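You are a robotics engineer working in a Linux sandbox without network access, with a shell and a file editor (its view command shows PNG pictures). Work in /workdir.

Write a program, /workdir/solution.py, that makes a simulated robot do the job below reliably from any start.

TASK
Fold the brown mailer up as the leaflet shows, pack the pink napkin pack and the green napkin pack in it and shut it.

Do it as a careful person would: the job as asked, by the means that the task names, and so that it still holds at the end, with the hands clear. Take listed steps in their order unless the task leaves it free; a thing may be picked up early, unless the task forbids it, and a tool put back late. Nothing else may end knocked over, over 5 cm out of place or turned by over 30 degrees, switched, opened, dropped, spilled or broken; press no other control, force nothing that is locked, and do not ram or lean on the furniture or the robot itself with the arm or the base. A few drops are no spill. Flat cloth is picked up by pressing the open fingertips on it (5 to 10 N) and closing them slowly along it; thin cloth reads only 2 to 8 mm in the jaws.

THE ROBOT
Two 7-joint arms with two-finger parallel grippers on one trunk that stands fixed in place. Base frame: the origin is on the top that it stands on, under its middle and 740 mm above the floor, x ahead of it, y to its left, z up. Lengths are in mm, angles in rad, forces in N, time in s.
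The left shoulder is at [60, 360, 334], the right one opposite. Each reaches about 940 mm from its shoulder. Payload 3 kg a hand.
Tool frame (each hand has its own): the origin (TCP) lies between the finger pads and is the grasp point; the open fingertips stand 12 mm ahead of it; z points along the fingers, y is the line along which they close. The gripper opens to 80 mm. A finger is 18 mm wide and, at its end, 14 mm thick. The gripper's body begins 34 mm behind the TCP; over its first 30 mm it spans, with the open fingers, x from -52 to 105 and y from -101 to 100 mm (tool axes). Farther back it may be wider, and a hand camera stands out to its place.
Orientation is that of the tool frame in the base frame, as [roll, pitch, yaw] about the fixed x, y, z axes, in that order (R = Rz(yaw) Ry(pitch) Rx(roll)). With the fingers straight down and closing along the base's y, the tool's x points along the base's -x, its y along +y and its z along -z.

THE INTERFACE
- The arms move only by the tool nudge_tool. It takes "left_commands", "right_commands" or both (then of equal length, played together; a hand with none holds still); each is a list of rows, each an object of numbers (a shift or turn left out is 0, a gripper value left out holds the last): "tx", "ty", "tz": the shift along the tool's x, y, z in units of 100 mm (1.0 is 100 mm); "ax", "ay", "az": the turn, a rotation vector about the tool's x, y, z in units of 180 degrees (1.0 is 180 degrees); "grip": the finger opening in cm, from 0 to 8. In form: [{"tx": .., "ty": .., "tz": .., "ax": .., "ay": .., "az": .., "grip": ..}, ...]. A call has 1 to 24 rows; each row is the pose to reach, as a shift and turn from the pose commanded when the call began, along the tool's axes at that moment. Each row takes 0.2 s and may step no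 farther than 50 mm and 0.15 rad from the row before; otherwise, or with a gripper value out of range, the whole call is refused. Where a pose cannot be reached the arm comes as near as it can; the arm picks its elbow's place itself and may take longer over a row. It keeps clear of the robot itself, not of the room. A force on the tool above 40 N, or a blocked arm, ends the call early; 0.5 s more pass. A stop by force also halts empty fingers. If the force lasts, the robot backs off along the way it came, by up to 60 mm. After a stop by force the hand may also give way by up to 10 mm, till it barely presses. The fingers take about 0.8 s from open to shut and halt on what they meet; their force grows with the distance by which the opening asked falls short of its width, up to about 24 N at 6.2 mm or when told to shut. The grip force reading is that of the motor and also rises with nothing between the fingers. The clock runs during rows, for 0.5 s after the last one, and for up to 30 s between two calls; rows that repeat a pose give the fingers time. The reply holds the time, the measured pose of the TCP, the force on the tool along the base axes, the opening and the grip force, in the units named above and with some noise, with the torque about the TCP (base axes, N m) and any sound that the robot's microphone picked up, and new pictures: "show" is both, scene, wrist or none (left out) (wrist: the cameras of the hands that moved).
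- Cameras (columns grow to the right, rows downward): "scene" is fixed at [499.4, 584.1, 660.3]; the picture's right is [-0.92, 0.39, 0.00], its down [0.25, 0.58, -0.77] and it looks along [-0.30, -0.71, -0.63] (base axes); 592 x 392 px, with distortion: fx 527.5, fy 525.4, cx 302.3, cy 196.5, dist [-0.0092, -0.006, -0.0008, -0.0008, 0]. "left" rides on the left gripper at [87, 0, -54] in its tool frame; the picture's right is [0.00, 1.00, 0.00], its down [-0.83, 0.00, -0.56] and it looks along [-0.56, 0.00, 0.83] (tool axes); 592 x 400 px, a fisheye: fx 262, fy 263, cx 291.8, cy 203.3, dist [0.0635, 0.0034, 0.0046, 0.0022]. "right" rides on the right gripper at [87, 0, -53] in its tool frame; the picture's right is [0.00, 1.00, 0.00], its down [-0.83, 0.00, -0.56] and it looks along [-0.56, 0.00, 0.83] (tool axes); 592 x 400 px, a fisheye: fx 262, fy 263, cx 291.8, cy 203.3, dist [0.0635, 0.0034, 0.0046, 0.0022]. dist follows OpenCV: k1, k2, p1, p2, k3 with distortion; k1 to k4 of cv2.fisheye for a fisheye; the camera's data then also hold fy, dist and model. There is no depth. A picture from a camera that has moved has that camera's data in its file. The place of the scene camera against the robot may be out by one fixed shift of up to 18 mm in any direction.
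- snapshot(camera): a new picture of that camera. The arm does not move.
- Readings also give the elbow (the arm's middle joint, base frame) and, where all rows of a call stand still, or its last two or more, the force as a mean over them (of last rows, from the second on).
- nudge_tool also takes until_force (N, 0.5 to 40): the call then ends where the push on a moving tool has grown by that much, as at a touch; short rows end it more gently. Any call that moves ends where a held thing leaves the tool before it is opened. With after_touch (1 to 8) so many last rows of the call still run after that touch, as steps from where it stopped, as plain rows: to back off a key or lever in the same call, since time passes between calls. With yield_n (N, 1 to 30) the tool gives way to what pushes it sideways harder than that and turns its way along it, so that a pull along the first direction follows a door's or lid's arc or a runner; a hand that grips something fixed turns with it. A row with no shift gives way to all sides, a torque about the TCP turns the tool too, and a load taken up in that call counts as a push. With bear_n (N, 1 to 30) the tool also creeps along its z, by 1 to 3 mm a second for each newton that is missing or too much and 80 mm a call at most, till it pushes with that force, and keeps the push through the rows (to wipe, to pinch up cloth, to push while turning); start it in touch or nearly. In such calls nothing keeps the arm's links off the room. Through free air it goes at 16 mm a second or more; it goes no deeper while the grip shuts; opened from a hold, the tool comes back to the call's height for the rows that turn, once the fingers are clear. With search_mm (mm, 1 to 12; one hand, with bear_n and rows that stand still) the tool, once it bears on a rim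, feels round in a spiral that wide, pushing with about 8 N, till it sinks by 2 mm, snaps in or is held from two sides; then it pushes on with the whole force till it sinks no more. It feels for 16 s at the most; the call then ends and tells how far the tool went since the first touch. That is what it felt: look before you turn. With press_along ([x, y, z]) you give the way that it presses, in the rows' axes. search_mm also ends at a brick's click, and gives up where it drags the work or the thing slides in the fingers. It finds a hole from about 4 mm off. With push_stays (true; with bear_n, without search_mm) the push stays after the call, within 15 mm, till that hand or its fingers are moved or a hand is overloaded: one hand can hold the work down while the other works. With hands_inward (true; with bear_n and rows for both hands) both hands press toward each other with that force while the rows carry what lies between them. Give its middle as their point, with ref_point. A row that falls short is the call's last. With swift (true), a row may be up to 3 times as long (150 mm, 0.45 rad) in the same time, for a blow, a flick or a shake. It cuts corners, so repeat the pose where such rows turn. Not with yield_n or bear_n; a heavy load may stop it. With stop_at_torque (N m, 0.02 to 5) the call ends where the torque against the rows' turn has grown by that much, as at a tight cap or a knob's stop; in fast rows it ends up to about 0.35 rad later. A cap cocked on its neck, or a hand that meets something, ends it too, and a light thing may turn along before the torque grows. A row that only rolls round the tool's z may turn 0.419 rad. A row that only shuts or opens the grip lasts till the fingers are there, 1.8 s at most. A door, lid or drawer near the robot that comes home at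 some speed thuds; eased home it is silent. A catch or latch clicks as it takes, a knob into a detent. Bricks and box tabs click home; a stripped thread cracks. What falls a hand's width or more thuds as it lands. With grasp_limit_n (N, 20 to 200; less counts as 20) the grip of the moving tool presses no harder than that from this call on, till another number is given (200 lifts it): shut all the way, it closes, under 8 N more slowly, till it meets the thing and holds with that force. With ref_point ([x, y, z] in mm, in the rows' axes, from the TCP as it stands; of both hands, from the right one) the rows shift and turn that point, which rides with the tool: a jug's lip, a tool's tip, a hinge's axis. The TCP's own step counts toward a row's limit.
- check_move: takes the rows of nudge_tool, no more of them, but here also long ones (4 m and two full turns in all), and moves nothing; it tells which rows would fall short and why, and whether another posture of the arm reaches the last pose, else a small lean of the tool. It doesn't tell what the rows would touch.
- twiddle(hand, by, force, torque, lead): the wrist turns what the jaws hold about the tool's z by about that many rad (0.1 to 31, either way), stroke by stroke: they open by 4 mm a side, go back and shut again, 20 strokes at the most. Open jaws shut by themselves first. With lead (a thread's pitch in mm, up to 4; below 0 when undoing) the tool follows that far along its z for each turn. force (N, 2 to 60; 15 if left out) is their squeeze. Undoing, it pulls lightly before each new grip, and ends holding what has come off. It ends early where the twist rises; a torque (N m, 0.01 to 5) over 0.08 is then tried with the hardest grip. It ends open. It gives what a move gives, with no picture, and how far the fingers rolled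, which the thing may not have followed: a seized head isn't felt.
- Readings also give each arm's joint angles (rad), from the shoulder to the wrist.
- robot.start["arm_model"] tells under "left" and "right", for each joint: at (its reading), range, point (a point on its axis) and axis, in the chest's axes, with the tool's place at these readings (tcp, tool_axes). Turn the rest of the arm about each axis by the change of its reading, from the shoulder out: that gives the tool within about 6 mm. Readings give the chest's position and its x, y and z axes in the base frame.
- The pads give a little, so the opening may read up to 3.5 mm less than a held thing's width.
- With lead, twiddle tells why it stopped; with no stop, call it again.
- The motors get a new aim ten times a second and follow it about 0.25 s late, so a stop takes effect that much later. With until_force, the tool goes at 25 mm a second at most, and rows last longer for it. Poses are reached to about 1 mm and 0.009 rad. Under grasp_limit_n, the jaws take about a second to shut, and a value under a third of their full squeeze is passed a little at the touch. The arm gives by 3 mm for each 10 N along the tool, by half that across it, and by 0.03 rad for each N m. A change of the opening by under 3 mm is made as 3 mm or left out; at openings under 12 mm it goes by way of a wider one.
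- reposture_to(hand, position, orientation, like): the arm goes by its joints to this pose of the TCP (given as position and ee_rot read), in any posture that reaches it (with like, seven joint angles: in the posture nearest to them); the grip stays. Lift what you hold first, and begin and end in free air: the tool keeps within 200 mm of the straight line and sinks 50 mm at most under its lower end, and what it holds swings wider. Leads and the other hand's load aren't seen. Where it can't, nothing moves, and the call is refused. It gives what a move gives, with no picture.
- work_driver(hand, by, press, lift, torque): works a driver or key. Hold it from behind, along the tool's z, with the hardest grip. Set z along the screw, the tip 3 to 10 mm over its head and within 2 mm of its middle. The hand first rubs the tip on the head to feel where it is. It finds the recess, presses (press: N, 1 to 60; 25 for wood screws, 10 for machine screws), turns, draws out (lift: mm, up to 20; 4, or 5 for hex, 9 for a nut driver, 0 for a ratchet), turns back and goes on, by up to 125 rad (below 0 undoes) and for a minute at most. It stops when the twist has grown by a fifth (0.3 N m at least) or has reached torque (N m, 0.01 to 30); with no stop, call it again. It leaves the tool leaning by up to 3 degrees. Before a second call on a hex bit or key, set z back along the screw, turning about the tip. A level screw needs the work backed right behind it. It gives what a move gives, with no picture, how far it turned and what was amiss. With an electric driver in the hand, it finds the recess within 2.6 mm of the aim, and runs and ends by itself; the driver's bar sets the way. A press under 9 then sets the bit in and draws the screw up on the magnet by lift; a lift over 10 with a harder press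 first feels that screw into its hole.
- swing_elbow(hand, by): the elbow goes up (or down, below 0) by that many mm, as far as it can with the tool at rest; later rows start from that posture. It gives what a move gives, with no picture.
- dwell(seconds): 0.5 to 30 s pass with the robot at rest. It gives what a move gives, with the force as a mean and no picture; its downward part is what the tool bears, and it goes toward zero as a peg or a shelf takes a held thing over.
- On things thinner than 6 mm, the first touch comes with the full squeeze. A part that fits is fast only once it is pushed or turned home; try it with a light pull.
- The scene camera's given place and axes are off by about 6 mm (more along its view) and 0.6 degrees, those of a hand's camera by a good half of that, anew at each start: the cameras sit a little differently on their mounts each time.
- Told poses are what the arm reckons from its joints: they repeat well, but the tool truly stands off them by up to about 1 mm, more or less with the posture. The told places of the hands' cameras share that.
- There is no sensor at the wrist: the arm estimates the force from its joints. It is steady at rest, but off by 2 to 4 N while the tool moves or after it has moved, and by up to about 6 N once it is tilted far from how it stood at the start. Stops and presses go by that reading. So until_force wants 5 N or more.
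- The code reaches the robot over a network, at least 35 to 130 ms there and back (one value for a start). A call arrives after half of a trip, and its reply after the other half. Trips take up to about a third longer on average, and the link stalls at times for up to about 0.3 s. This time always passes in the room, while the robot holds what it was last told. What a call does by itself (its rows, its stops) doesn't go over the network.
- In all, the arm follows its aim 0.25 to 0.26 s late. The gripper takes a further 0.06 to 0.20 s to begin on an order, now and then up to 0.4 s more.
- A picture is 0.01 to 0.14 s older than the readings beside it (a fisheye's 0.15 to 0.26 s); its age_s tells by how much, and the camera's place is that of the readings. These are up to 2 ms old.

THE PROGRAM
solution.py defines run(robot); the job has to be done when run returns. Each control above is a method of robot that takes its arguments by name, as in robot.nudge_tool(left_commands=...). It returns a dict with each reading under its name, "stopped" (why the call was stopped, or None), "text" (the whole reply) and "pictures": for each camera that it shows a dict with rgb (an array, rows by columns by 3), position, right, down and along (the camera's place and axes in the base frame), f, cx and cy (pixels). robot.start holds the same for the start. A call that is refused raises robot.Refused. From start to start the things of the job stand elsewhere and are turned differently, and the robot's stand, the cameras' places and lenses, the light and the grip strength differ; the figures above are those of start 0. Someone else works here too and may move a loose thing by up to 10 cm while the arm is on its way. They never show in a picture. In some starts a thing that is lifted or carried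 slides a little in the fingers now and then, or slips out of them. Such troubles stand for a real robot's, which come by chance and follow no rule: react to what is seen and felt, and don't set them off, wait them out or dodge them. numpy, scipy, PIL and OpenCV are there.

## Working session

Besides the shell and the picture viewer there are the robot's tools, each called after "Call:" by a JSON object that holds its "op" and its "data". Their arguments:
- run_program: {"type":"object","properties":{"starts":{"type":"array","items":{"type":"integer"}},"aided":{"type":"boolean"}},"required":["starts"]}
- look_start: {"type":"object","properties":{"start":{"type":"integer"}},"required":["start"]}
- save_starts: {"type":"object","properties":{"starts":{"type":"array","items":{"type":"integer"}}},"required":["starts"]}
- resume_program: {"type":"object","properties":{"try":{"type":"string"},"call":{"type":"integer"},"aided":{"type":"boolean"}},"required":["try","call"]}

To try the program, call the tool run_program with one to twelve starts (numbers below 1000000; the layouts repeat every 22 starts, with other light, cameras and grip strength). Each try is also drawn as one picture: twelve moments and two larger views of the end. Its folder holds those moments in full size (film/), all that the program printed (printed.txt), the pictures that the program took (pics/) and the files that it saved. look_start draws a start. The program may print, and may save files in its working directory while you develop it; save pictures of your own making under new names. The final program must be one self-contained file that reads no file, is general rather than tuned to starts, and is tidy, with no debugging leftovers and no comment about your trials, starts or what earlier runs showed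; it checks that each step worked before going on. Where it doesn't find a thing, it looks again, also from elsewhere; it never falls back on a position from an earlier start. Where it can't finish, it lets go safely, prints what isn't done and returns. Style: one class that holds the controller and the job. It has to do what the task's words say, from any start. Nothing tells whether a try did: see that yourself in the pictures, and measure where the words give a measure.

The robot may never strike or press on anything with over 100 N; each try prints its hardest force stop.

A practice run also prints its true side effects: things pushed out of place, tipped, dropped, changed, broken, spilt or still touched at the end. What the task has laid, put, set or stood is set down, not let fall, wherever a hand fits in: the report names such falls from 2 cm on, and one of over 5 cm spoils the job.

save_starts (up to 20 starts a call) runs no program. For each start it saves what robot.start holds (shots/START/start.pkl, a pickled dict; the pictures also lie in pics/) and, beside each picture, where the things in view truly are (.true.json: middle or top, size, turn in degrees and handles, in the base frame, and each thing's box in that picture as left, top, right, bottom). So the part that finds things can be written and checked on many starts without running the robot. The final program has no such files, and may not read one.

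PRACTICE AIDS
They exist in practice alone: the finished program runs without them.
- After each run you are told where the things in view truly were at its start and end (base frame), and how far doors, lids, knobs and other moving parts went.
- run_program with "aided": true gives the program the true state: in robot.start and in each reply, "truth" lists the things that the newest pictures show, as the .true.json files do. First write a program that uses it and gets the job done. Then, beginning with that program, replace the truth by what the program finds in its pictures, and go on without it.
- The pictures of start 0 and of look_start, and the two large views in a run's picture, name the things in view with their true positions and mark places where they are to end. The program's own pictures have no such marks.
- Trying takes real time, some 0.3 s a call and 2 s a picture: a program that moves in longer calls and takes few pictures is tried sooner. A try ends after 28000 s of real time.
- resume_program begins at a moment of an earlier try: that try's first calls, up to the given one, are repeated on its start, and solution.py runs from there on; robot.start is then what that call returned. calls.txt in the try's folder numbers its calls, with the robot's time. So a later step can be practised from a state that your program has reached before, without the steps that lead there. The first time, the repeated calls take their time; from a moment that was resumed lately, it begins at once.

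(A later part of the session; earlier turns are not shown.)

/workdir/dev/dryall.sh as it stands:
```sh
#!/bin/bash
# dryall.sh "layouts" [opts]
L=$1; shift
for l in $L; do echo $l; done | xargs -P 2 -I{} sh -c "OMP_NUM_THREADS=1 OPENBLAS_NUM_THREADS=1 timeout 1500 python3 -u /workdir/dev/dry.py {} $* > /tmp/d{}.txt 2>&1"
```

```bash
cd /workdir/dev; (nohup ./dryall.sh "3 8 12 16 0 5" > /dev/null 2>&1 &); cat parts/2_arm.py
```

```text
    # ---------------------------------------------------------------- the arms' model

    @staticmethod
    def link_frames(joints):
        """The frames of the right arm's links and tool for postures (..., 7)."""
        angle = joints * JOINT_SIGN + JOINT_ZERO
        frames = np.empty(joints.shape[:-1] + (9, 4, 4))
        frames[..., 0, :, :] = pose(SHOULDER)
        for index, link in enumerate(LINKS):
            parent = frames[..., index, :, :]
            frame = (parent.reshape(-1, 4) @ link).reshape(parent.shape)
            cos, sin = np.cos(angle[..., index, None]), np.sin(angle[..., index, None])
            frames[..., index + 1, :, 0] = frame[..., 0] * cos + frame[..., 1] * sin
            frames[..., index + 1, :, 1] = frame[..., 1] * cos - frame[..., 0] * sin
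            frames[..., index + 1, :, 2:] = frame[..., 2:]
        frames[..., 8, :, :] = frames[..., 7, :, :] @ FLANGE
        return frames

    @staticmethod
    def as_right(hand, frame):
        return FLIP_Y @ frame @ FLIP_Y if hand == "left" else frame

    def tool_pose(self, hand, joints):
        return self.as_right(hand, self.link_frames(joints)[..., 8, :, :])

    def follow(self, hand, joints, goal, rounds=3, free=np.ones(7)):
        """The postures that the arm takes on its way to goal, and by how much they miss it."""
        goal = self.as_right(hand, goal)
        for done in range(rounds + 1):
            frames = self.link_frames(joints)
            tcp = frames[..., 8, :, :]
            shift = goal[..., :3, 3] - tcp[..., :3, 3]
            if done == rounds:
                askew = np.abs(tcp[..., :3, :3] - goal[..., :3, :3]).max((-1, -2))
                return joints, np.linalg.norm(shift, axis=-1) + 100 * askew
            turn = np.cross(tcp[..., :3, :3], goal[..., :3, :3], axis=-2).sum(-1) / 2
            axes = frames[..., 1:8, :3, 2] * (JOINT_SIGN * free)[:, None]
            arms = tcp[..., None, :3, 3] - frames[..., 1:8, :3, 3]
            effect = np.concatenate([np.cross(axes, arms) / 1000, axes], -1)
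            wanted = np.concatenate([shift / 1000, turn], -1)[..., None]
            step = (effect @ np.linalg.solve(effect.swapaxes(-1, -2) @ effect + 3e-5 * np.eye(6), wanted))[..., 0]
            joints = joints + step / np.maximum(1, 2 * np.abs(step).max(-1, keepdims=True))

    def posture(self, hand, goal, swivel):
        """Elbow-up postures for goal, with the upper arm rolled by swivel."""
        own = self.as_right(hand, goal)
        wrist = own[..., :3, 3] - 207 * own[..., :3, 2] - SHOULDER
        reach = np.hypot(wrist[..., 0], wrist[..., 1])
        joints = np.zeros(np.broadcast(reach, swivel).shape + (7,))
        joints[..., 1] = np.clip((reach - 480) / 350, -0.7, 1.2)
        joints[..., 0] = np.arctan2(wrist[..., 1], wrist[..., 0]) - 0.9 * np.asarray(swivel)
        joints[..., 2] = swivel
        joints[..., 3] = np.clip(3.7 - reach / 340, 0.8, 2.8)
        joints[..., 5] = np.pi - joints[..., 1] - joints[..., 3]
        axes = self.link_frames(joints)[..., 8, :3, :3].swapaxes(-1, -2) @ own[..., :3, :3]
        joints[..., 6] = np.arctan2(axes[..., 1, 0] - axes[..., 0, 1], axes[..., 0, 0] + axes[..., 1, 1])
        return self.unwound(self.follow(hand, joints, goal, 9, np.arange(7) != 2)[0])

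    @staticmethod
    def unwound(joints):
        middle = (LOWEST[6] + HIGHEST[6]) / 2
        joints[..., 6] = middle + np.radians(wrap(np.degrees(joints[..., 6] - middle)))
        return joints

    def joints(self, hand):
        return np.array(self.reading[f"{hand}_joint angles"], float)

    def balls(self, hand, joints):
        frames = self.link_frames(joints)[..., BALL_LINK, :3, :]
        return np.einsum("...kij,kj->...ki", frames, BALL_CENTRE) * (1, SIDES[hand], 1)

    @staticmethod
    def ball_gaps(first, second, first_radius=BALL_RADIUS, second_radius=BALL_RADIUS):
        squares = ((first ** 2).sum(-1)[..., None] + (second ** 2).sum(-1)[..., None, :]
                   - 2 * first @ second.swapaxes(-1, -2))
        return np.sqrt(np.maximum(squares, 0)) - first_radius[:, None] - second_radius

    @staticmethod
    def box_gap(points, radius, boxes):
        """The least distance of balls (..., n, 3) from the boxes; below 0 inside."""
        least = np.full(points.shape[:-2], 999.0)
        for frame, low, high in boxes:
            local = (points - frame[..., None, :3, 3]) @ frame[..., :3, :3]
            out = np.maximum(np.subtract(low, local), local - high)
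            gap = np.linalg.norm(np.maximum(out, 0), axis=-1) + np.minimum(out.max(-1), 0) - radius
            least = np.minimum(least, gap.min(-1, initial=999))
        return least

    def table_gap(self, balls, which):
        balls = balls[..., which, :]
        return (np.hypot(np.minimum(self.on_table(balls), 0), np.maximum(balls[..., 2], 0)) - BALL_RADIUS[which]).min(-1)

    def clutter_gap(self, points, radius):
        """The least distance of balls (..., n, 3) from what else stands on the table."""
        cell = np.clip((points[..., :2] - MAP[0, 0, :2]) / CELL, 0, np.subtract(MAP.shape[:2], 1)).astype(int)
        beside, above = self.clutter[cell[..., 0], cell[..., 1]], points[..., 2] - TALLEST
        inside = np.minimum(np.maximum(beside, above), 0)
        return (np.hypot(np.maximum(beside, 0), np.maximum(above, 0)) + inside - radius).min(-1)

    def clearance(self, joints, balls):
        """How far postures keep from their joints' ends, themselves, the table and the furniture."""
        arm = OUTER & ~HAND
        own = self.ball_gaps(balls[..., WRIST, :], balls[..., ROOT, :], BALL_RADIUS[WRIST], BALL_RADIUS[ROOT])
        return np.min([400 * np.minimum(joints - LOWEST, HIGHEST - joints).min(-1), own.min((-1, -2)),
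                       self.table_gap(balls, arm),
                       self.box_gap(balls[..., OUTER, :], BALL_RADIUS[OUTER], POST) - 4,
                       self.clutter_gap(balls[..., OUTER, :], BALL_RADIUS[OUTER])], 0)

    def apart(self, first, second):
        """The distance between the arms; a stroke itself keeps the two hands apart."""
        margin = 8 * (HAND | ROOT)
        return (self.ball_gaps(first, second) + 76 * np.outer(HAND, HAND) - margin - margin[:, None]).min((-1, -2))

    # ---------------------------------------------------------------- the mailer's model

    @staticmethod
    def panel_frames(angles):
        """For each panel, what takes it from the flat blank to its place in the mailer's frame."""
        frames = {None: EYE}
        for name, (parent, point, axis, _) in PANELS.items():
            fold = about((*point, CARD / 2), np.array([*axis, 0]) * angles[name]) if parent else EYE
            frames[name] = frames[parent] @ fold
        return frames

    def outlines(self, angles, step=30):
        """Points round each panel, in the mailer's frame."""
        frames, points = self.panel_frames(angles), {}
        for name, (*_, outline) in PANELS.items():
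            corners = np.array([(x, y, CARD / 2) for x, y in outline])
            points[name] = carry(frames[name], np.vstack([
                np.linspace(start, end, int(np.linalg.norm(end - start) / step) + 1, endpoint=False)
                for start, end in zip(corners, np.roll(corners, -1, 0))]))
        return points

    def card_boxes(self, frame):
        """Boxes round the panels that stand up."""
        return [(frame, points.min(0), points.max(0))
                for points in self.outlines(self.angles).values() if points[:, 2].max() > 20]

    def pack_boxes(self, but=None):
        return [(lying(place), PACK * (-0.5, -0.5, -9), PACK * (0.5, 0.5, 1))
                for colour, place in self.packs.items() if colour != but]

    def on_table(self, points):
        """How far points (..., 2 or 3) lie inside the table's edges."""
        return (self.table[:, 2] - points[..., :2] @ self.table[:, :2].T).min(-1)

    def room(self, places):
        """How much room the mailer has at these places, and how safely it lies on the table."""
        frames = lying(places)
        points = np.vstack(list(self.outlines(self.angles).values()))
        weight = carry(frames, points.mean(0)[None])[..., 0, :]
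        standing = carry(frames, points[points[:, 2] > 8])
        return np.min([self.on_table(weight) - 10, self.on_table(frames[..., :3, 3]) - 10,
                       self.clutter_gap(carry(frames, points), 0),
                       self.box_gap(carry(frames, points), 0, self.pack_boxes()),
                       self.box_gap(standing, 0, POST), self.box_gap(standing, 10, ARM_FEET)], 0)

    # ---------------------------------------------------------------- planning

    @staticmethod
    def landmarks(stroke):
        """Enough poses along a stroke to plan it by."""
        kept = [stroke[0][0][0]]
        for leg in stroke:
            for index, (aim, _) in enumerate(leg, 1):
                corner = len(leg) < 3 or index == len(leg)
                if np.max(np.divide(distance(kept[-1], aim), (10, 3) if corner else (40, 12))) > 1:
                    kept += between(kept[-1], aim, 75, 25)
        return np.array(kept)

    def sweep(self, hand, paths, frames, joints=None):
        """Clearance, first posture and balls for tool paths (n, k, 4, 4), for each swivel."""
        if joints is None:
            joints = self.posture(hand, paths[:, None, 0], SWIVELS)
        first, swept, least = joints, [], 999
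        boxes = self.card_boxes(EYE)
        for index in range(paths.shape[1]):
            joints, miss = self.follow(hand, joints, paths[:, None, index])
            balls = self.balls(hand, joints)
            card = [(frames[:, None, min(index, frames.shape[1] - 1)], low, high) for _, low, high in boxes]
            least = np.minimum(least, np.min([
                self.clearance(joints, balls), np.where(miss > 3, -miss, 999),
                self.box_gap(balls[..., SWINGING, :], BALL_RADIUS[SWINGING], card) + 8], 0))
            swept.append(balls)
        return least, first, np.stack(swept, 2)

    def solo_sweep(self, hand, paths, frames, joints=None):
        """A sweep while the other arm rests."""
        least, first, swept = self.sweep(hand, paths, frames, joints)
        return np.minimum(least, self.apart(swept, self.balls(OTHER[hand], self.home_posture())).min(-1)), first, swept

    def options(self, hand, frames, ways):
        """Sweeps of all ways to make a stroke, as (clearance, way, first posture, balls)."""
        found = []
        for way in ways:
            least, first, swept = self.sweep(hand, frames[:, None] @ self.landmarks(way), frames[:, None])
            least = np.minimum(least, 1.5 * AMPLE) - 2 * np.abs(SWIVELS)
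            found += [(least[:, index], way, first[:, index], swept[:, index]) for index in range(len(SWIVELS))]
        return found

    def plan(self, frames, task, other=None):
        """The clearance that a task leaves at each frame, and the best choices at the first one.

        Without a hold, the other arm rests, or stands in the posture other.
        """
        hand, strokes, holds = task[:3]
        work = [self.options(hand, frames, ways) for ways in strokes]
        resting = self.balls(OTHER[hand], self.home_posture() if other is None else other)
        holders = self.options(OTHER[hand], frames, holds) or [
            (np.full(len(frames), 999.0), None, [None], np.tile(resting, (len(frames), 1, 1, 1)))]
        best, chosen = np.full(len(frames), -999.0), None
        for least, hold, hold_posture, hold_balls in holders:
            least, choice = np.minimum(least, self.jut(frames, task)), [(hold, hold_posture[0])]
            for options in work:
                top, pick = np.full(len(frames), -999.0), None
                for own, way, posture, balls in options:
                    value = np.minimum(own, least)
                    live = value > np.maximum(top, best)
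                    if live.any():
                        gap = self.apart(balls[live], hold_balls[live, -1:]).min(1)
                        value[live] = np.minimum(value[live], gap)
                        if live[0] and value[0] > top[0]:
                            pick = (way, posture[0])
                        top[live] = np.maximum(top[live], value[live])
                least = np.minimum(least, top)
                choice.append(pick)
            if least[0] > best[0]:
                chosen = choice
            best = np.maximum(best, least)
        return best, chosen

    @staticmethod
    def tasks(sides, strokes, holds, points):
        """A task that is written for the mailer's right side, on these sides and for either hand."""
        return [Task(hand, [[mirrored(way, SIDES[side]) for way in ways] for ways in strokes],
                     [mirrored(hold, SIDES[side]) for hold in holds], np.multiply(points, (SIDES[side], 1, 1)), side)
                for side in sides for hand in HANDS]

    @staticmethod
    def sketch(task):
        """A task cut down to one pose for each way, which is quick to plan."""
        return task._replace(strokes=[[[way[len(way) // 2][-1:]] for way in ways] for ways in task.strokes],
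                             holds=[[hold[-1][-1:]] for hold in task.holds])

    def jut(self, frames, task):
        """By how much a task's points lie farther inside the table's edge than they must, or outside."""
        points = np.reshape(task.points, (-1, 3))
        spare = np.sign(points[:, 2]) * (self.on_table(carry(frames, points * (1, 1, 0))) - points[:, 2])
        return spare.min(1, initial=2 * AMPLE)

    def grasp_plan(self, hand, colour, grasps, twist=3):
        """The ease, stroke and first posture of the best way to take up a pack, with the forearm twisted so far."""
        frame, mailer = lying(self.packs[colour]), lying(self.place)
        boxes = self.card_boxes(mailer)
        best, home = (-999, None, None), self.home_posture()
        for (lean, offset, skew), end in itertools.product(grasps, (1, -1)):
            oddness = abs(lean) / 3 + abs(skew) / 4
            if 1.5 * AMPLE - oddness < best[0] + 4:
                continue
            stroke = self.pick_stroke(end, lean, offset, skew)
            path = frame @ self.landmarks(stroke)
            seeds = np.tile(self.posture(hand, path[0], 0), (75, 1))
            swing, seeds[:, 2], seeds[:, 4] = grid((-1.1, 0, 1.1), (-1.1, -0.5, 0, 0.5, 1.1), (-2.2, -1, 0, 1, 2.2)).T
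            seeds[:, 0] += swing
            seeds[:, 3] = np.minimum(seeds[:, 3], 2.8)
            seeds = self.unwound(self.follow(hand, seeds, path[0], 20)[0])
            least, _, swept = self.solo_sweep(hand, path[None], mailer[None, None], seeds[None])
            least = np.minimum(least[0], self.box_gap(swept[0][..., HAND, :], BALL_RADIUS[HAND], boxes).min(-1) + 10)
            least[(seeds[:, 0] > 2.2) | (np.abs(seeds[:, 4]) > twist)] = -999
            score = np.minimum(least, 1.5 * AMPLE) - np.abs(seeds[:, [2, 4]]) @ (2, 3) - oddness
            index = score.argmax()
            if least[index] > -4 and score[index] > best[0] and self.open_way(hand, seeds[index], home, self.place):
                best = (score[index], stroke, seeds[index])
        return best

    def home_posture(self):
        return self.posture("right", HOME, 0)
```

```bash
cd /workdir/dev; cat parts/3_move.py parts/5_strokes.py
```

```text
    # ---------------------------------------------------------------- moving

    def call(self, control, **arguments):
        try:
            reply = getattr(self.robot, control)(**arguments)
        except self.robot.Refused as refusal:
            raise Setback(f"{control} was refused: {refusal}") from refusal
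        self.reading.update(reply)
        self.clicks += str(reply.get("heard")).count("click")
        return reply

    def measured(self, hand):
        turn = Rotation.from_euler("xyz", self.reading[f"{hand}_ee_rot"]).as_rotvec(degrees=True)
        return pose(self.reading[f"{hand}_position"], turn)

    def opening(self, hand):
        return self.reading[f"{hand}_gripper_width"]

    def wait(self, seconds):
        self.call("dwell", seconds=seconds)

    def move(self, hand, leg, step=40, turn=8, frame=None, laden=False, **options):
        """Take the tool along a leg (of the mailer's frame, unless told), by such steps a row.

        Unless the hand is laden, card may come and go between its fingers.
        """
        frame = lying(self.place) if frame is None else frame
        rows = [(self.aim[hand], None)]
        for aim, gap in leg:
            rows += [(part, gap) for part in between(rows[-1][0], frame @ aim, step, turn)]
        rows = rows[1:]
        while rows:
            batch = rows[:24]
            reply = self.call("nudge_tool", **{f"{hand}_commands": [self.row(hand, *row) for row in batch]}, **options)
            stop = reply["stopped"]
            if stop:
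                self.aim = {each: self.measured(each) for each in HANDS}
                if laden or "left the tool" not in stop:
                    raise Setback(f"the {hand} hand was {stop}")
                rows = rows[np.argmin([sum(distance(self.aim[hand], aim)) for aim, _ in batch]):]
                continue
            self.aim[hand], rows = batch[-1][0], rows[24:]
            give = 5 + 0.4 * np.linalg.norm(reply[f"{hand}_contact_force"])
            if distance(self.aim[hand], self.measured(hand))[0] > give:
                self.aim[hand] = self.measured(hand)
                raise Setback(f"the {hand} hand fell short of its aim")

    def row(self, hand, aim, gap):
        change = np.linalg.inv(self.aim[hand]) @ aim
        turn = Rotation.from_matrix(change[:3, :3]).as_rotvec() / np.pi
        row = dict(zip(("tx", "ty", "tz", "ax", "ay", "az"), map(float, [*change[:3, 3] / 100, *turn])))
        return row if gap is None else {**row, "grip": float(gap) / 10}

    def grip(self, hand, gap):
        self.move(hand, [(self.aim[hand], gap)], frame=EYE)

    def rise(self, hand, height):
        self.move(hand, shifted([(self.aim[hand], None)], z=height), step=25, frame=EYE)

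    def waypoints(self, hand, start, goal):
        """Postures that a way may pass: some near its ends, and some high over the table."""
        ends = self.tool_pose(hand, np.array([start, goal]))
        lifts = np.array([pose(lift) for lift in ((0, 0, 80), (0, 0, 170), (80, 0, 170), (-60, 0, 170), (0, 80, 170),
                                                  (0, -80, 170), (120, 0, 20), (200, 0, 90), (140, 0, 250))])
        lifted = [self.follow(hand, np.tile(joints, (len(lifts), 1)), lifts @ end, 6)[0]
                  for joints, end in zip((start, goal), ends)]
        aloft = np.array([tipped((x, -SIDES[hand] * y, 360), 0, (-1, 0)) for x, y in grid((330, 480), (0, 250, 500))])
        high = np.vstack([self.posture(hand, aloft, swivel) for swivel in {0, round(goal[2]), round(start[2])}]
                         + [self.home_posture()])
        rolled = [np.append(joints[:6], roll) for joints in high for roll in (start[6], goal[6])]
        return np.vstack([*lifted, rolled])

    def route(self, hand, start, goal, other, place, demands):
        """Postures that lead from start to goal, clear of the other arm and of the mailer at place; or None."""
        boxes = self.pack_boxes(self.carried) + ([] if place is None else self.card_boxes(lying(place)))
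        other = self.balls(OTHER[hand], other)
        costs = np.array([cost for *_, cost in demands] + [np.inf])

        def gaps(joints):
            balls = self.balls(hand, joints)
            return np.stack([self.clearance(joints, balls), self.ball_gaps(balls, other).min((-1, -2)),
                             self.box_gap(balls[:, OUTER], BALL_RADIUS[OUTER] + 45 * bool(self.carried), boxes),
                             self.table_gap(balls, HAND) - 10], -1), balls[:, HAND].mean(1)

        def grade(joints):
            """How many of the demands postures fail; near the way's tight ends, less is asked of them."""
            found, points = gaps(joints)
            away = np.linalg.norm(points[:, None] - end_points, axis=-1)
            expected = (end_gaps + 0.12 * away[..., None]).min(1)
            return sum((found < np.minimum(expected - give, wanted)).any(1) for wanted, give, _ in demands)

        end_gaps, end_points = gaps(np.array([start, goal]))
        nodes = np.vstack([start, goal, self.waypoints(hand, start, goal)])
        for _ in range(4):
            grades = grade(nodes)
            grades = np.maximum(grades, grades[:, None])
            length, checked = np.abs(nodes[:, None] - nodes).max(-1) + 0.8, set()
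            while len(checked) < 400:
                total, before = dijkstra(length + costs[grades], indices=0, return_predecessors=True)
                if np.isinf(total[1]):
                    break
                way = [1]
                while way[0]:
                    way.insert(0, before[way[0]])
                pair = next((pair for pair in list(zip(way, way[1:]))[::-1] if pair not in checked), None)
                if not pair:
                    return nodes[way]
                checked.add(pair)
                grades[pair] = grade(np.linspace(*nodes[list(pair)], int(length[pair] * 24) - 16)).max()
            more = np.repeat([start, goal], 60, 0) + self.chance.normal(0, 0.3, (120, 7))
            nodes = np.vstack([nodes, more[grade(more) < 2]])
        return None

    def open_way(self, hand, goal, other, place):
        """Whether an arm gets from its rest to a posture with room to spare."""
        return self.route(hand, self.home_posture(), goal, other, place, DEMANDS[:2]) is not None

    def hop(self, hand, joints, like):
        """Have an arm go by its joints to the tool pose of a posture; tells whether it agreed to."""
        aim = self.tool_pose(hand, joints)
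        try:
            reply = self.call("reposture_to", hand=hand, position=aim[:3, 3].tolist(), like=like.tolist(),
                              orientation=Rotation.from_matrix(aim[:3, :3]).as_euler("xyz").tolist())
        except Setback:
            return False
        if reply["stopped"]:
            self.aim = {each: self.measured(each) for each in HANDS}
            raise Setback(f"the {hand} arm was stopped: {reply['stopped']}")
        self.aim[hand] = aim
        return True

    def take_posture(self, hand, joints):
        """Go to a posture in one hop, else in short ones, else by rows."""
        if not self.hop(hand, joints, joints):
            start = self.joints(hand)
            for part in np.linspace(start, joints, int(np.abs(joints - start).max() / 0.7) + 2)[1:]:
                if not self.hop(hand, part, part):
                    self.move(hand, [(self.tool_pose(hand, part), None)], frame=EYE)

    def travel(self, hand, goal, demands=DEMANDS[:3]):
        """Go through free air to a posture, by hops so short that the tool's way is nearly straight."""
        if np.abs(goal - self.joints(hand)).max() < 0.03:
            return
        nodes = self.route(hand, self.joints(hand), goal, self.joints(OTHER[hand]), self.place, demands)
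        if nodes is None:
            raise Setback(f"the {hand} arm finds no free way")
        for start, end in zip(nodes, nodes[1:]):
            way = self.tool_pose(hand, np.linspace(start, end, 7))[:, :3, 3]
            bow = np.linalg.norm(way - np.linspace(way[0], way[-1], 7), axis=1).max()
            for joints in np.linspace(start, end, int(np.sqrt(bow / 35)) + 2)[1:]:
                self.take_posture(hand, joints)
        error = self.joints(hand) - goal
        if np.abs(error).max() > 0.06:
            self.hop(hand, goal, goal - error)

    def resting(self, hand):
        return np.abs(self.joints(hand) - self.home_posture()).max() < 0.25

    def rest(self, *hands, demands=DEMANDS[:3]):
        for hand in hands:
            if not self.resting(hand):
                self.travel(hand, self.home_posture(), demands)

    # ---------------------------------------------------------------- strokes

    @staticmethod
    def view_stroke(target, bearing, tilt, away):
        """Look at a point from so far away, from that bearing and so far off the vertical."""
        toward, (cos, sin) = cos_sin(bearing), cos_sin(tilt)
        aim = tipped((0, 0, 0), tilt - 26, toward)
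        lens = np.array([*(target + away * sin * np.array(toward)), away * cos])
        return [[(pose(lens - carry(aim, LENS[None])[0]) @ aim, 80)]]

    @staticmethod
    def drag_stroke(start, way, camera):
        """Draw the flat blank along by two fingertips that lean the way they go."""
        down = [(tipped((*start, 4), 20 * camera, camera * unit(way)), 60)]
        end = shifted(down, *way)
        return [shifted(down, z=90), shifted(down, z=8), down, end, shifted(end, z=90)]

    @staticmethod
    def wall_stroke(hinge, out, length, angles, camera):
        """Get a pad under a wall where it juts over the table's edge, and push the wall up."""
        def behind(angle):
            lean = np.interp(angle, (30, 90), (45, 26))
            cos, sin = cos_sin(angle)
            down_cos, down_sin = cos_sin(max(angle, 90 - lean))
            depth = np.interp(angle, (0, 60), (14, 12 + length / 20))
            corner = hinge + np.multiply(out, length * cos - depth * down_cos + 1.5 * sin)
            return jaws((*corner, 1.5 + length * sin - depth * down_sin - 1.5 * cos), lean, out, camera, 27), 54

        under, *push = [behind(angle) for angle in np.arange(angles[1], angles[0] - 1, -6)[::-1]]
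        back = [behind(angle) for angle in np.linspace(angles[1], SET * angles[1] - 8, 6)[1:]]
        aside = np.multiply(out, 40)
        return [shifted([under], *aside, 90), shifted([under], *aside) + [under], push, back + shifted(back, *aside, 55)]

    @staticmethod
    def overfold_stroke(camera):
        """Push the lid over and press the back wall on, against its ears, so that it rests upright."""
        def behind(angle, radius, lean=26):
            cos, sin = cos_sin(angle)
            return jaws((0, 59 + radius * cos + 1.5 * sin, 1.5 + radius * sin - 1.5 * cos), lean, (0, 1), camera, -14), 0

        arc = [behind(angle, 205) for angle in range(56, 137, 10)] + [behind(134, 48, 18)]
        press = [behind(angle, 48, 18) for angle in range(137, 159, 3)]
        return [shifted(arc[:1], z=60), arc[:1], arc + press, press[::-3] + arc[::-1] + shifted(arc[:1], z=60)]

    @staticmethod
    def press_stroke(x, y, camera):
        """Press the blank on the table with the open fingertips."""
        down = [(tipped((x, y, -4), 0, camera), 80)]
        return [shifted(down, z=100), shifted(down, z=15), shifted(down, z=8), down]

    @staticmethod
    def wall_hold(x, lean, camera=-1):
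        """Take the front wall from above."""
        hold = [(tipped((x, -59, 27 + lean / 3), -camera * lean, (camera, 0)), 0)]
        down = shifted(hold, y=-21, z=42, gap=72) + shifted(hold, y=-21, gap=72)
        return [shifted(hold, y=-40, z=75, gap=72), down, shifted(hold, y=-8, gap=34) + shifted(hold, gap=18) + hold, shifted(hold, z=-4)]

    @staticmethod
    def front_ear_stroke():
        def behind(angle):
            cos, sin = cos_sin(angle)
            off = 1.5 + 14 * abs(sin) + 8.75 * abs(cos)
            return tipped((94.8 + 36 * cos + off * sin, -59 + 36 * sin - off * cos, 32), 0, (0, -1)), 0

        start, back = [behind(-22)], [behind(angle) for angle in (130, 110, 90, 62)]
        return [shifted(start, z=55), start, [behind(angle) for angle in range(0, 151, 15)], back + shifted(back, z=55)]

    @staticmethod
    def swing_stroke(hinge, reach, height, widest, leans, gap):
        """Fold a flap at the side of the lid or the back wall forward, turning the hand with it."""
        def behind(angle):
            radius = np.interp(angle, (60, 90), (reach, 39))
            cos, sin = cos_sin(angle)
            turned_cos, turned_sin = cos_sin(np.clip(angle, 0, 90))
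            out, back = np.array([turned_cos, -turned_sin, 0]), np.array([turned_sin, turned_cos, 0])
            touch = np.array([hinge + radius * cos + 1.5 * sin, 62 - radius * sin + 1.5 * cos, height])
            corner = 8 * np.clip((angle - 90) / 15, 0, 1)
            lean = np.interp(angle, (45, 90), leans)
            return tipped(touch + (14 + gap / 2) * back + corner * out, lean, out[:2]), gap

        start, back = shifted([behind(-25)], y=13), [behind(angle) for angle in (125, 105, 85, 62)]
        return [shifted(start, x=25, z=45), start, [behind(angle) for angle in np.linspace(-25, widest, 13)],
                back + shifted(back, x=20, y=-20, z=50)]

    @staticmethod
    def roll_stroke(lifted, bent, y=-2):
        """Raise a side flap that is lifted so far, fold it over the ears and pinch its tabs into their slots.

        A flap that is bent already is raised by one finger while the other one comes down on it.
        """
        def finger(x, z, lean, gap=0):
            """The outer corner of the leading finger."""
            return jaws((x, y, z), lean, (1, 0), 1, -14 - gap / 2), gap

        def flap(angle, lean):
            cos, sin = cos_sin(angle)
            radius = max(116 - angle / 5, 106)
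            return finger(98.2 + radius * cos, 1.3 + radius * sin, lean)

        def over(angle, radius, lean, gap):
            cos, sin = cos_sin(angle)
            return finger(95 + radius * cos + 1.5 * sin, 63 + radius * sin - 1.5 * cos, lean, gap)

        def pinch(gap, lean, z, ask=None):
            """The outer pad lies on the outer wall; below z = 18 the palm presses on the wall top."""
            point = (99.9 + 18 * max(0, -cos_sin(lean)[1]), y, z)
            return jaws(point, lean, (1, 0), 1, gap / 2), gap if ask is None else ask

        under = [flap(np.clip(lifted - 10, 8, 22), 30)]
        lift = [flap(angle, lean) for angle, lean in ((30, 30), (40, 30), (50, 28), (60, 24), (70, 18), (80, 12), (90, 6))]
        fold = [over(*step) for step in ((105, 42, 0, 0), (120, 42, 0, 0), (135, 42, 0, 0), (150, 48, 0, 20),
                                         (165, 48, 0, 45), (178, 48, 0, 70))]
        down = [(jaws((x, y, z), 0, (1, 0), 1), gap) for x, z, gap in ((92, 45, 70), (92, 32, 70), (94.7, 26, 50))]
        if bent:
            under, lift, fold, down = ([(jaws((x, y, z), lean, (1, 0), 1, gap / 2), gap) for x, z, lean, gap in leg] for leg in (
                [(185, 30, 38, 56)], [(140, 34, 38, 56), (112, 43, 38, 56)], [(100, 45, 38, 56), (100, 42, 20, 48)],
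                [(100, 36, 0, 44), (100, 26, 0, 38)]))
        squeeze = [pinch(gap, lean, 24) for gap, lean in ((30, -8), (23, -8), (18, 0))]
        flatten = [pinch(18, 0, 11)] * 10 + [pinch(18, 0, 16.5)]
        seat = [pinch(9.5, 0, 16.5, 7)] * 7 + [pinch(9.5, 0, 10, 7)] * 24
        lock = flatten + seat + [pinch(12, 0, 10)] * 6 + [pinch(16, 0, 10)] * 8
        loose = [pinch(16, 0, 22), (pinch(16, 0, 24)[0], 44)]
        return [shifted(under, x=25, z=60), shifted(under, x=25) + under, lift, fold, down, squeeze, lock, loose,
                shifted(loose, z=70)]

    @staticmethod
    def lid_point(lid, tuck=0, reach=0):
        """The middle of the card so far past the tuck's crease, as y and z."""
        (lid_cos, lid_sin), (cos, sin) = cos_sin(lid), cos_sin(lid + tuck)
        return np.array([59 - LID * lid_sin - reach * sin, 60.2 + LID * lid_cos + reach * cos])

    def kink_stroke(self, camera):
        """Take the tuck between the pads and bend it forward."""
        def held(lid, tuck, gap=0):
            return jaws((50, *self.lid_point(lid, tuck, 24)), lid + tuck, (0, -1), camera), gap

        lid = self.angles["lid"]
        start = [held(lid, -lid, 60)]
        kink = [held(-16 * share, 48 * share) for share in (0.25, 0.5, 0.75, 1)]
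        back = [held(4, 26), held(1, 27, 50)]
        return [shifted(start, z=60), start, shifted(start, gap=20) + shifted(start, gap=0), kink,
                back + shifted(back, y=-20, z=60)]

    def tuck_stroke(self, camera):
        """Fold the kinked tuck under the palm."""
        def palmed(lid, tuck, short=0):
            """The tuck's edge lies on the palm, well ahead of its middle."""
            ahead = np.interp(tuck, (30, 70), (14, 30))
            aim = jaws((0, *self.lid_point(lid, tuck, TUCK)), max(0, lid + tuck - 90), (0, -1), camera, ahead)
            return aim @ pose((0, 0, 46 - short)), 80

        lid, tuck = self.angles["lid"], self.angles["tuck"]
        start = [palmed(lid, tuck, 8)]
        fold = [palmed(np.interp(angle, (tuck, 55), (lid, 9)), angle) for angle in np.linspace(tuck, 116, 9)]
        back = [palmed(7, 88), palmed(4, 66)]
        return [shifted(start, z=60), start, fold, back + shifted(back, z=70)]

    def lid_stroke(self, camera):
        """Pinch tuck and lid together, carry them round till the tuck is in, and press the lid down."""
        def on_tuck(lid, tuck, reach, gap, lean=0):
            touch = self.lid_point(lid, tuck, reach) + 1.5 * np.array(cos_sin(lid + tuck))
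            return jaws((0, *touch), lean, (0, -1), camera, gap / 2), gap

        def on_lid(lid, back, gap, lean=0):
            touch = self.lid_point(lid) + back * np.array(cos_sin(lid - 90)) + 1.5 * np.array(cos_sin(lid))
            return jaws((0, *touch), lean, (0, -1), camera, -gap / 2), gap

        def pinched(lid, lean, tuck=128, reach=33):
            """The pose and the gap, and how far from the crease the rear fingertip lies on the lid."""
            (lid_cos, lid_sin), (cos, sin) = cos_sin(lid - lean), cos_sin(lid + tuck - lean)
            back = (-reach * cos - 1.5 * (sin - lid_sin)) / lid_cos
            aim, gap = on_lid(lid, back, reach * sin + back * lid_sin + 1.5 * (lid_cos - cos), lean)
            return (aim, gap - 2), back

        lid, tuck = self.angles["lid"], self.angles["tuck"]
        start = [on_tuck(lid, tuck, 30, 70)]
        mount = [on_tuck(2, 88, 33, 60), on_tuck(3, 105, 33, 44), on_tuck(5, 118, 33, 33), pinched(8, 0)[0]]
        ride = [pinched(lid, np.clip(lid - 30, 0, 34))[0] for lid in range(12, 73, 3)]
        back = pinched(72, 34)[1]
        loose = [on_lid(73, back, gap, lean) for gap, lean in zip(np.linspace(ride[-1][1] + 4, 70, 12), np.linspace(31, 0, 12))]
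        shut = [on_lid(lid, back, 70) for lid in range(75, 93, 2)]
        return [shifted(start, z=50), start, mount, ride, loose, shut, shifted(shut, z=80)]

    @staticmethod
    def pick_stroke(end, lean, offset, skew):
        """Take a pack by its long sides, so far off its middle; a skewed pack turns into line."""
        down = [(tipped((offset * end, 0, 4 + abs(lean) / 7), lean, np.multiply(end, cos_sin(skew))), 80)]
        return [shifted(down, z=90), shifted(down, z=24), down]

    @staticmethod
    def stow_stroke(x, rear=74.5, low=4, height=21):
        """Bring a pack that reaches so far behind and below the fingertips in along the back wall."""
        down = [(tipped((x, 57.5 - rear, height), 0, (0, -1)), PINCH)]
        over = shifted(down, z=67 + low - height)
        snug = shifted(down, y=8)
        loose = shifted(snug, y=-1, gap=60)
        return [shifted(over, y=-40, z=45), shifted(over, y=-20) + over, down, snug, loose,
                shifted(loose, z=50) + shifted(loose, y=-40, z=95)]
```

```bash
cd /workdir/dev; sed -n 1,300p parts/6_job.py
```

```text
    # ---------------------------------------------------------------- placing the mailer

    def places(self, step, turns):
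        """Places all over the table, and how far each is from where the mailer lies."""
        places = grid(range(-40, 700, step), range(-600, 601, step * 4 // 3), turns) + (0, 0, self.place[2])
        places = np.vstack([self.place, places[self.on_table(places) > 10]])
        return places, effort(places, self.place)

    def haul_holds(self, cramped=False):
        spots = [-42, 42] + [0] * cramped + [-70, 70] * (cramped and len(self.unfolded("wing", 20)) == 2)
        return [(hand, self.wall_hold(x, 0, camera)) for hand in HANDS for x in spots for camera in (-1, 1)]

    def handiness(self, places):
        """The clearance with which a hand can take hold of the front wall at these places."""
        frames = lying(places)[:, None]
        return np.max([self.solo_sweep(hand, frames @ [hold[0][0][0], hold[2][-1][0]], frames)[0]
                       for hand, hold in self.haul_holds()], (0, 2))

    def jinxed(self, places):
        """How often the present step has failed near these places."""
        return sum(effort(places, place) < 45 for place in self.failures)

    def checks(self):
        """The clearances that a task has to leave at a place, quickest first, and how many to work out at once."""
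        return ((1500, lambda task, places: self.room(places) + 10),
                (300, lambda task, places: self.plan(lying(places), self.sketch(task))[0]),
                (40, lambda task, places: self.plan(lying(places), task)[0]),
                (10, lambda task, places: self.handiness(places) + 3))

    def rough_stations(self, tasks, turns):
        """Clearances, places and tasks, best first: roomy for the arms, and near to where the mailer lies."""
        checks = self.checks()
        places, way = self.places(15, turns)
        cost = (way + self.remoteness(places)) / 100 + 5 * (way > 0) + 14 * self.jinxed(places)
        gaps = np.minimum([self.jut(lying(places), task) for task in tasks], AMPLE)
        passed = np.zeros(gaps.shape, int)
        passed[:, 0] = 2
        haste = 1.0  # the longer the search, the more it favours what is nearly checked
        while gaps.max() > 0:
            haste += 0.06
            score = np.where(gaps > 0, gaps - cost + haste * passed, -999)
            which, index = np.unravel_index(score.argmax(), score.shape)
            if passed[which, index] == len(checks):
                yield gaps[which, index], places[index], tasks[which]
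                gaps[which, effort(places, places[index]) < 35] = 0
                continue
            count, check = checks[passed[which, index]]
            chunk = np.flatnonzero((passed[which] == passed[which, index]) & (gaps[which] > 0))
            chunk = chunk[np.argsort(-score[which, chunk])[:count]]
            gaps[which, chunk] = np.minimum(gaps[which, chunk], check(tasks[which], places[chunk]))
            passed[which, chunk] += 1

    def stations(self, tasks, turns):
        """The stations that both arms get to; the tight and the remote ones are weighed against each other first."""
        def worth(gap, place, _):
            return gap - self.remoteness(place) / 40 - 14 * self.jinxed(place)

        found = []
        for gap, place, task in itertools.islice(self.rough_stations(tasks, turns), 24):
            if self.choices(place, task):
                polished = self.polished(place, task, turns) if gap < AMPLE / 2 else None
                found.append(polished if polished and self.choices(polished[1], task) else (gap, place, task))
                if len(found) == 4 or worth(*found[-1]) > 8:
                    yield from sorted(found, key=lambda station: -worth(*station))
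                    found = []
        yield from sorted(found, key=lambda station: -worth(*station))

    def polished(self, place, task, turns):
        """The roomiest station close to a place."""
        for size in (1, 1, 1, 0.5):
            places = place + size * grid((0, -8, 8), (0, -10, 10), (0, -7, 7)[:len(turns)])
            gaps = np.min([check(task, places) for _, check in self.checks()], 0)
            place = places[gaps.argmax()]
        return gaps.max(), place, task

    def slides(self, start, goal):
        """Routes for the mailer from start to goal, best first, with their room and length."""
        share = np.linspace(0, 1, 33)[:, None]
        routes = []
        turn = wrap(goal[2] - start[2])
        for swing in {turn, turn - 360 * np.sign(turn) * (abs(turn) > 110)}:
            straight = start + share * np.append(goal[:2] - start[:2], swing)
            routes += [straight + np.sin(np.pi * share) ** 0.7 * (*bow, 0)
                       for bow in grid((0, -50, 50, 110, 170), (0, -90, 90, -180, 180))]
        routes = np.array(routes)
        room = self.room(routes)
        at_ends, room = room[0, [0, -1]].min(), room.min(1)
        free = room > min(at_ends, 0) - 4
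        room = np.minimum(room - min(at_ends - 15, 0) + 5, AMPLE)
        length = np.linalg.norm(np.diff(routes, axis=1), axis=-1).sum(1)
        keep = np.flatnonzero(free)[np.argsort((length / 60 - room)[free])[:16]]
        return routes[keep, ::2], room[keep], length[keep]

    def haul_plan(self, start, goal):
        """The best way to slide the mailer from start to goal by its front wall, with one grip."""
        routes, room, length = self.slides(start, goal)
        frames, plans, home = lying(routes), [], self.home_posture()
        cramped = bool(self.handiness(start[None])[0] < 5)
        for hand, hold in self.haul_holds(cramped) * bool(len(routes)):
            above, held = hold[0][0][0], hold[2][-1][0]
            paths = np.concatenate([frames[:, :1] @ above, frames @ held, frames[:, -1:] @ above], 1)
            least, first, _ = self.solo_sweep(hand, paths, frames[:, [0, *range(routes.shape[1]), -1]])
            gap = np.minimum(least, room[:, None] + AMPLE / 2)
            score = gap - length[:, None] / 60 - np.abs(SWIVELS)
            route, swivel = np.unravel_index(score.argmax(), score.shape)
            if gap[route, swivel] > -6 * cramped:
                plans.append((score[route, swivel], hand, hold, first[route, swivel], routes[route]))
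        for _, hand, hold, joints, route in sorted(plans, key=lambda plan: -plan[0])[:3]:
            if self.route(hand, home, joints, home, start, DEMANDS[:3]) is not None:
                return hand, hold, joints, route
        return None

    def hauls(self, goal):
        """One haul that brings the mailer to goal, or two; none if there is no such way."""
        direct = self.haul_plan(self.place, goal)
        if direct:
            return [direct]
        places, way = self.places(45, range(-180, 180, 45))
        places = places[np.argsort(np.maximum(way, effort(places, goal)) + self.remoteness(places) / 2)[:300]]
        places = places[self.room(places) > AMPLE / 2][:60]
        for midway in places[self.handiness(places) > AMPLE][:20:2] if len(places) else ():
            first = self.haul_plan(self.place, midway)
            second = first and self.haul_plan(midway, goal)
            if second:
                return [first, second]
        return []

    def check_wall(self, hand):
        self.grip(hand, 0)
        if not 0.6 < self.opening(hand) < 12:
            raise Setback("the card is not between the fingers")

    def take_hold(self, hand, hold, joints):
        above, down, close = hold[:3]
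        self.travel(hand, joints)
        self.glance(hand)
        self.move(hand, above + down, step=25)
        self.holds[hand] = hold
        self.move(hand, close, step=2)
        if close[-1][1] == 0:
            self.check_wall(hand)

    def leave_hold(self, hand):
        above, down, close = self.holds.pop(hand)[:3]
        self.move(hand, shifted(close, z=1, gap=close[0][1]) + close[:1] + down[1:], step=3)
        self.move(hand, down[:1] + above, step=20)

    def haul(self, goal):
        """Slide the mailer to goal by its front wall, if there is a way."""
        hauls = self.hauls(goal)
        for hand, hold, joints, route in hauls:
            self.rest(OTHER[hand])
            self.take_hold(hand, hold, joints)
            held = hold[2][-1][0]
            try:
                self.move(hand, [(frame @ held, 0) for frame in lying(route)], step=16, turn=4.5, frame=EYE)
            finally:
                frame = self.aim[hand] @ np.linalg.inv(held)
                self.place = np.append(frame[:2, 3], np.degrees(np.arctan2(frame[1, 0], frame[0, 0])))
            self.leave_hold(hand)
        return bool(hauls)

    def drag(self, shift):
        """Slide the flat blank by about this shift; the fingertips slip for up to half of their way.

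        They judder, and may be stopped, where an arm stretches out on its way, so the other arm is preferred.
        """
        frame, length = lying(self.place), np.linalg.norm(shift)
        way = frame[:2, :2].T @ unit(shift) * min(1.5 * length + 5, 140)
        starts = grid((0, -40, 40), (0, 50, 110), [0]) - (*0.3 * way, 0)
        starts = starts[self.on_table(carry(frame, starts + (*way, 0))) > 25]
        hands = [hand for hand in HANDS if unit(self.place[:2] - SHOULDER[:2] * (1, SIDES[hand])) @ unit(shift) < 0.6]
        hand, (above, near, down, end, _) = self.alone(
            [self.drag_stroke(start[:2], way, camera) for start in starts for camera in (-1, 1)], hands=hands or HANDS)
        self.glance(hand)
        self.move(hand, above + near, step=25)
        self.move(hand, down, step=1.5)
        eased = (self.measured(hand) - self.aim[hand])[2, 3] - 1.5
        self.place = self.place + (*(0.6 * frame[:2, :2] @ way), 0)
        with suppress(Setback):
            self.move(hand, shifted(down, z=eased) + shifted(end, z=eased), step=8)
        self.rise(hand, 90)
        return True

    def choices(self, place, task):
        """The choices for a task at a place, or None if an arm would not get there."""
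        (hold, joints), *works = choices = self.plan(lying(place)[None], task)[1]
        other = self.home_posture()
        if hold:
            if not self.open_way(OTHER[task.hand], joints, other, place):
                return None
            other = self.follow(OTHER[task.hand], joints, lying(place) @ hold[-1][-1][0], 8)[0]
        return choices if self.open_way(task.hand, works[0][1], other, place) else None

    def prepare(self, tasks):
        """Bring the mailer to where one of the tasks can be done; gives that task and the choices for it."""
        flat, wanted = self.angles["front wall"] < 68, AMPLE / 2
        for moves in range(12 if flat else 4):
            gap, task = max(((self.plan(lying(self.place)[None], task)[0][0], task) for task in tasks),
                            key=lambda plan: plan[0])
            here = [(gap, self.place, task)] * bool(gap > wanted and (moves or not self.jinxed(self.place)))
            stations = itertools.islice(self.stations(tasks, [0] if flat else range(-180, 180, 15)), 8)
            for gap, place, task in itertools.chain(here, stations, [(gap, self.place, task)] * bool(gap > -3)):
                wanted, choices = min(AMPLE / 2, gap / 3), self.choices(place, task)
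                if choices and np.array_equal(place, self.place):
                    self.station = place
                    return task, choices
                if choices and (self.drag((place - self.place)[:2]) if flat else self.haul(place)):
                    break
            else:
                break
            self.find_mailer()
        raise Setback("there is no place where the arms can do the next step")

    @contextmanager
    def steadied(self, tasks):
        """While one hand holds the mailer, gives the other hand, its side, and its strokes with their postures."""
        task, ((hold, joints), *_) = self.prepare(tasks)
        holder = OTHER[task.hand]
        self.rest(task.hand)
        self.take_hold(holder, hold, joints)
        try:
            self.move(holder, hold[3], step=1)
        except Setback:
            self.move(holder, hold[3], step=0.5)
        gap, (_, *works) = self.plan(lying(self.place)[None], Task(task.hand, task.strokes), self.joints(holder))
        if gap[0] < -6:
            raise Setback("the holding arm is in the way")
        yield task.hand, task.side, works
        self.rest(task.hand)
        self.leave_hold(holder)

    # ---------------------------------------------------------------- folding

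    def alone(self, ways, frame=None, hands=HANDS, **angles):
        """Take the hand that suits a stroke best to its start; gives the hand and the way."""
        mailer = EYE if self.place is None else lying(self.place)
        change = EYE if frame is None else np.linalg.inv(mailer) @ frame
        ways = [[[(change @ aim, gap) for aim, gap in leg] for leg in way] for way in ways]
        now, self.angles = self.angles, {**self.angles, **angles}
        plans = [(*self.plan(mailer[None], Task(hand, [ways])), hand) for hand in hands]
        self.angles = now
        gap, choices, hand = max(plans, key=lambda plan: plan[0][0] - 5 * self.resting(plan[2]))
        if gap[0] < 0:
            raise Setback("no arm reaches the place")
        self.rest(OTHER[hand])
        self.travel(hand, choices[1][1])
        return hand, choices[1][0]

    def unfolded(self, name, least):
        """The sides on which a panel is not yet folded so far."""
        return [side for side in SIDES if self.angles[f"{side} {name}"] < least]

    def fold(self, hand, work, angles, step):
        """Push a panel past its place and hold it there, so that it springs back to these angles."""
        (above, start, push, away), joints = work
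        self.travel(hand, joints)
        self.move(hand, above + start, step=15)
        self.angles.update({name: (self.angles[name] + angle) / 2 for name, angle in angles.items()})
        self.move(hand, push[:-3], step=step, turn=6)
        self.angles.update(angles)
        with suppress(Setback):
            self.move(hand, push[-3:], step=step, turn=6)
        self.wait(4)
        self.move(hand, away, step=18)

    def raise_front(self):
        strokes = [[self.wall_stroke((68, -59), (0, -1), 58.5, (-13, 143), -1)]]
        holds = [self.press_stroke(-95, 20, (0, camera)) for camera in (1, -1)]
        with self.steadied(self.tasks(SIDES, strokes, holds, [(68, -117, -JUT), (-95, 20, 30)])) as (hand, _, works):
            self.fold(hand, *works, {"front wall": 82}, 10)

    def raise_back(self):
        strokes = [[self.wall_stroke((-45, 59), (0, 1), 225, (-10, 140), camera) for camera in (1, -1)],
                   [self.overfold_stroke(camera) for camera in (1, -1)]]
        holds = [self.press_stroke(-195, 0, (-1, 0))]
        points = [(-45, 275, -JUT), (-195, -47, 3), (-195, 47, 3), (0, 59, 5)]
        if self.angles["back wall"] > 60:
            strokes, points = strokes[1:], points[1:]
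        with self.steadied(self.tasks(SIDES, strokes, holds, points)) as (hand, _, works):
            for work in works:
                self.fold(hand, work, {"back wall": 84, "lid": 5, "left back ear": -20, "right back ear": -20}, 10)

    def fold_ear(self):
        name, ways, holds = "front ear", [self.front_ear_stroke()], [self.wall_hold(-70, 22)]
        if not self.unfolded(name, EAR_SET):
            name, ways = "back ear", [self.swing_stroke(94.8, 44, 28, 150, (34, 27), 80)]
            holds += [self.wall_hold(-70, 0), self.wall_hold(-70, 35, 1)]
        with self.steadied(self.tasks(self.unfolded(name, EAR_SET), [ways], holds, BACKED)) as (hand, side, works):
            self.fold(hand, *works, {f"{side} {name}": 88}, 8)

    def fold_side(self):
        """Lift a side flap off the table or, if one is lifted, roll it."""
        holds = [self.wall_hold(-70, *hold) for hold in ((22, -1), (11, -1), (0, 1), (22, 1))]
        points = BACKED + [(98, -8, 5)]
        sides = [side for side in SIDES if side not in self.locked]
        bent = [side for side in sides if side in self.bent]
        lifted = bent or [side for side in sides if side not in self.unfolded("outer wall", 15)]
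        if lifted:
            stroke = self.roll_stroke(min(self.angles[f"{side} outer wall"] for side in lifted), bool(bent))
```

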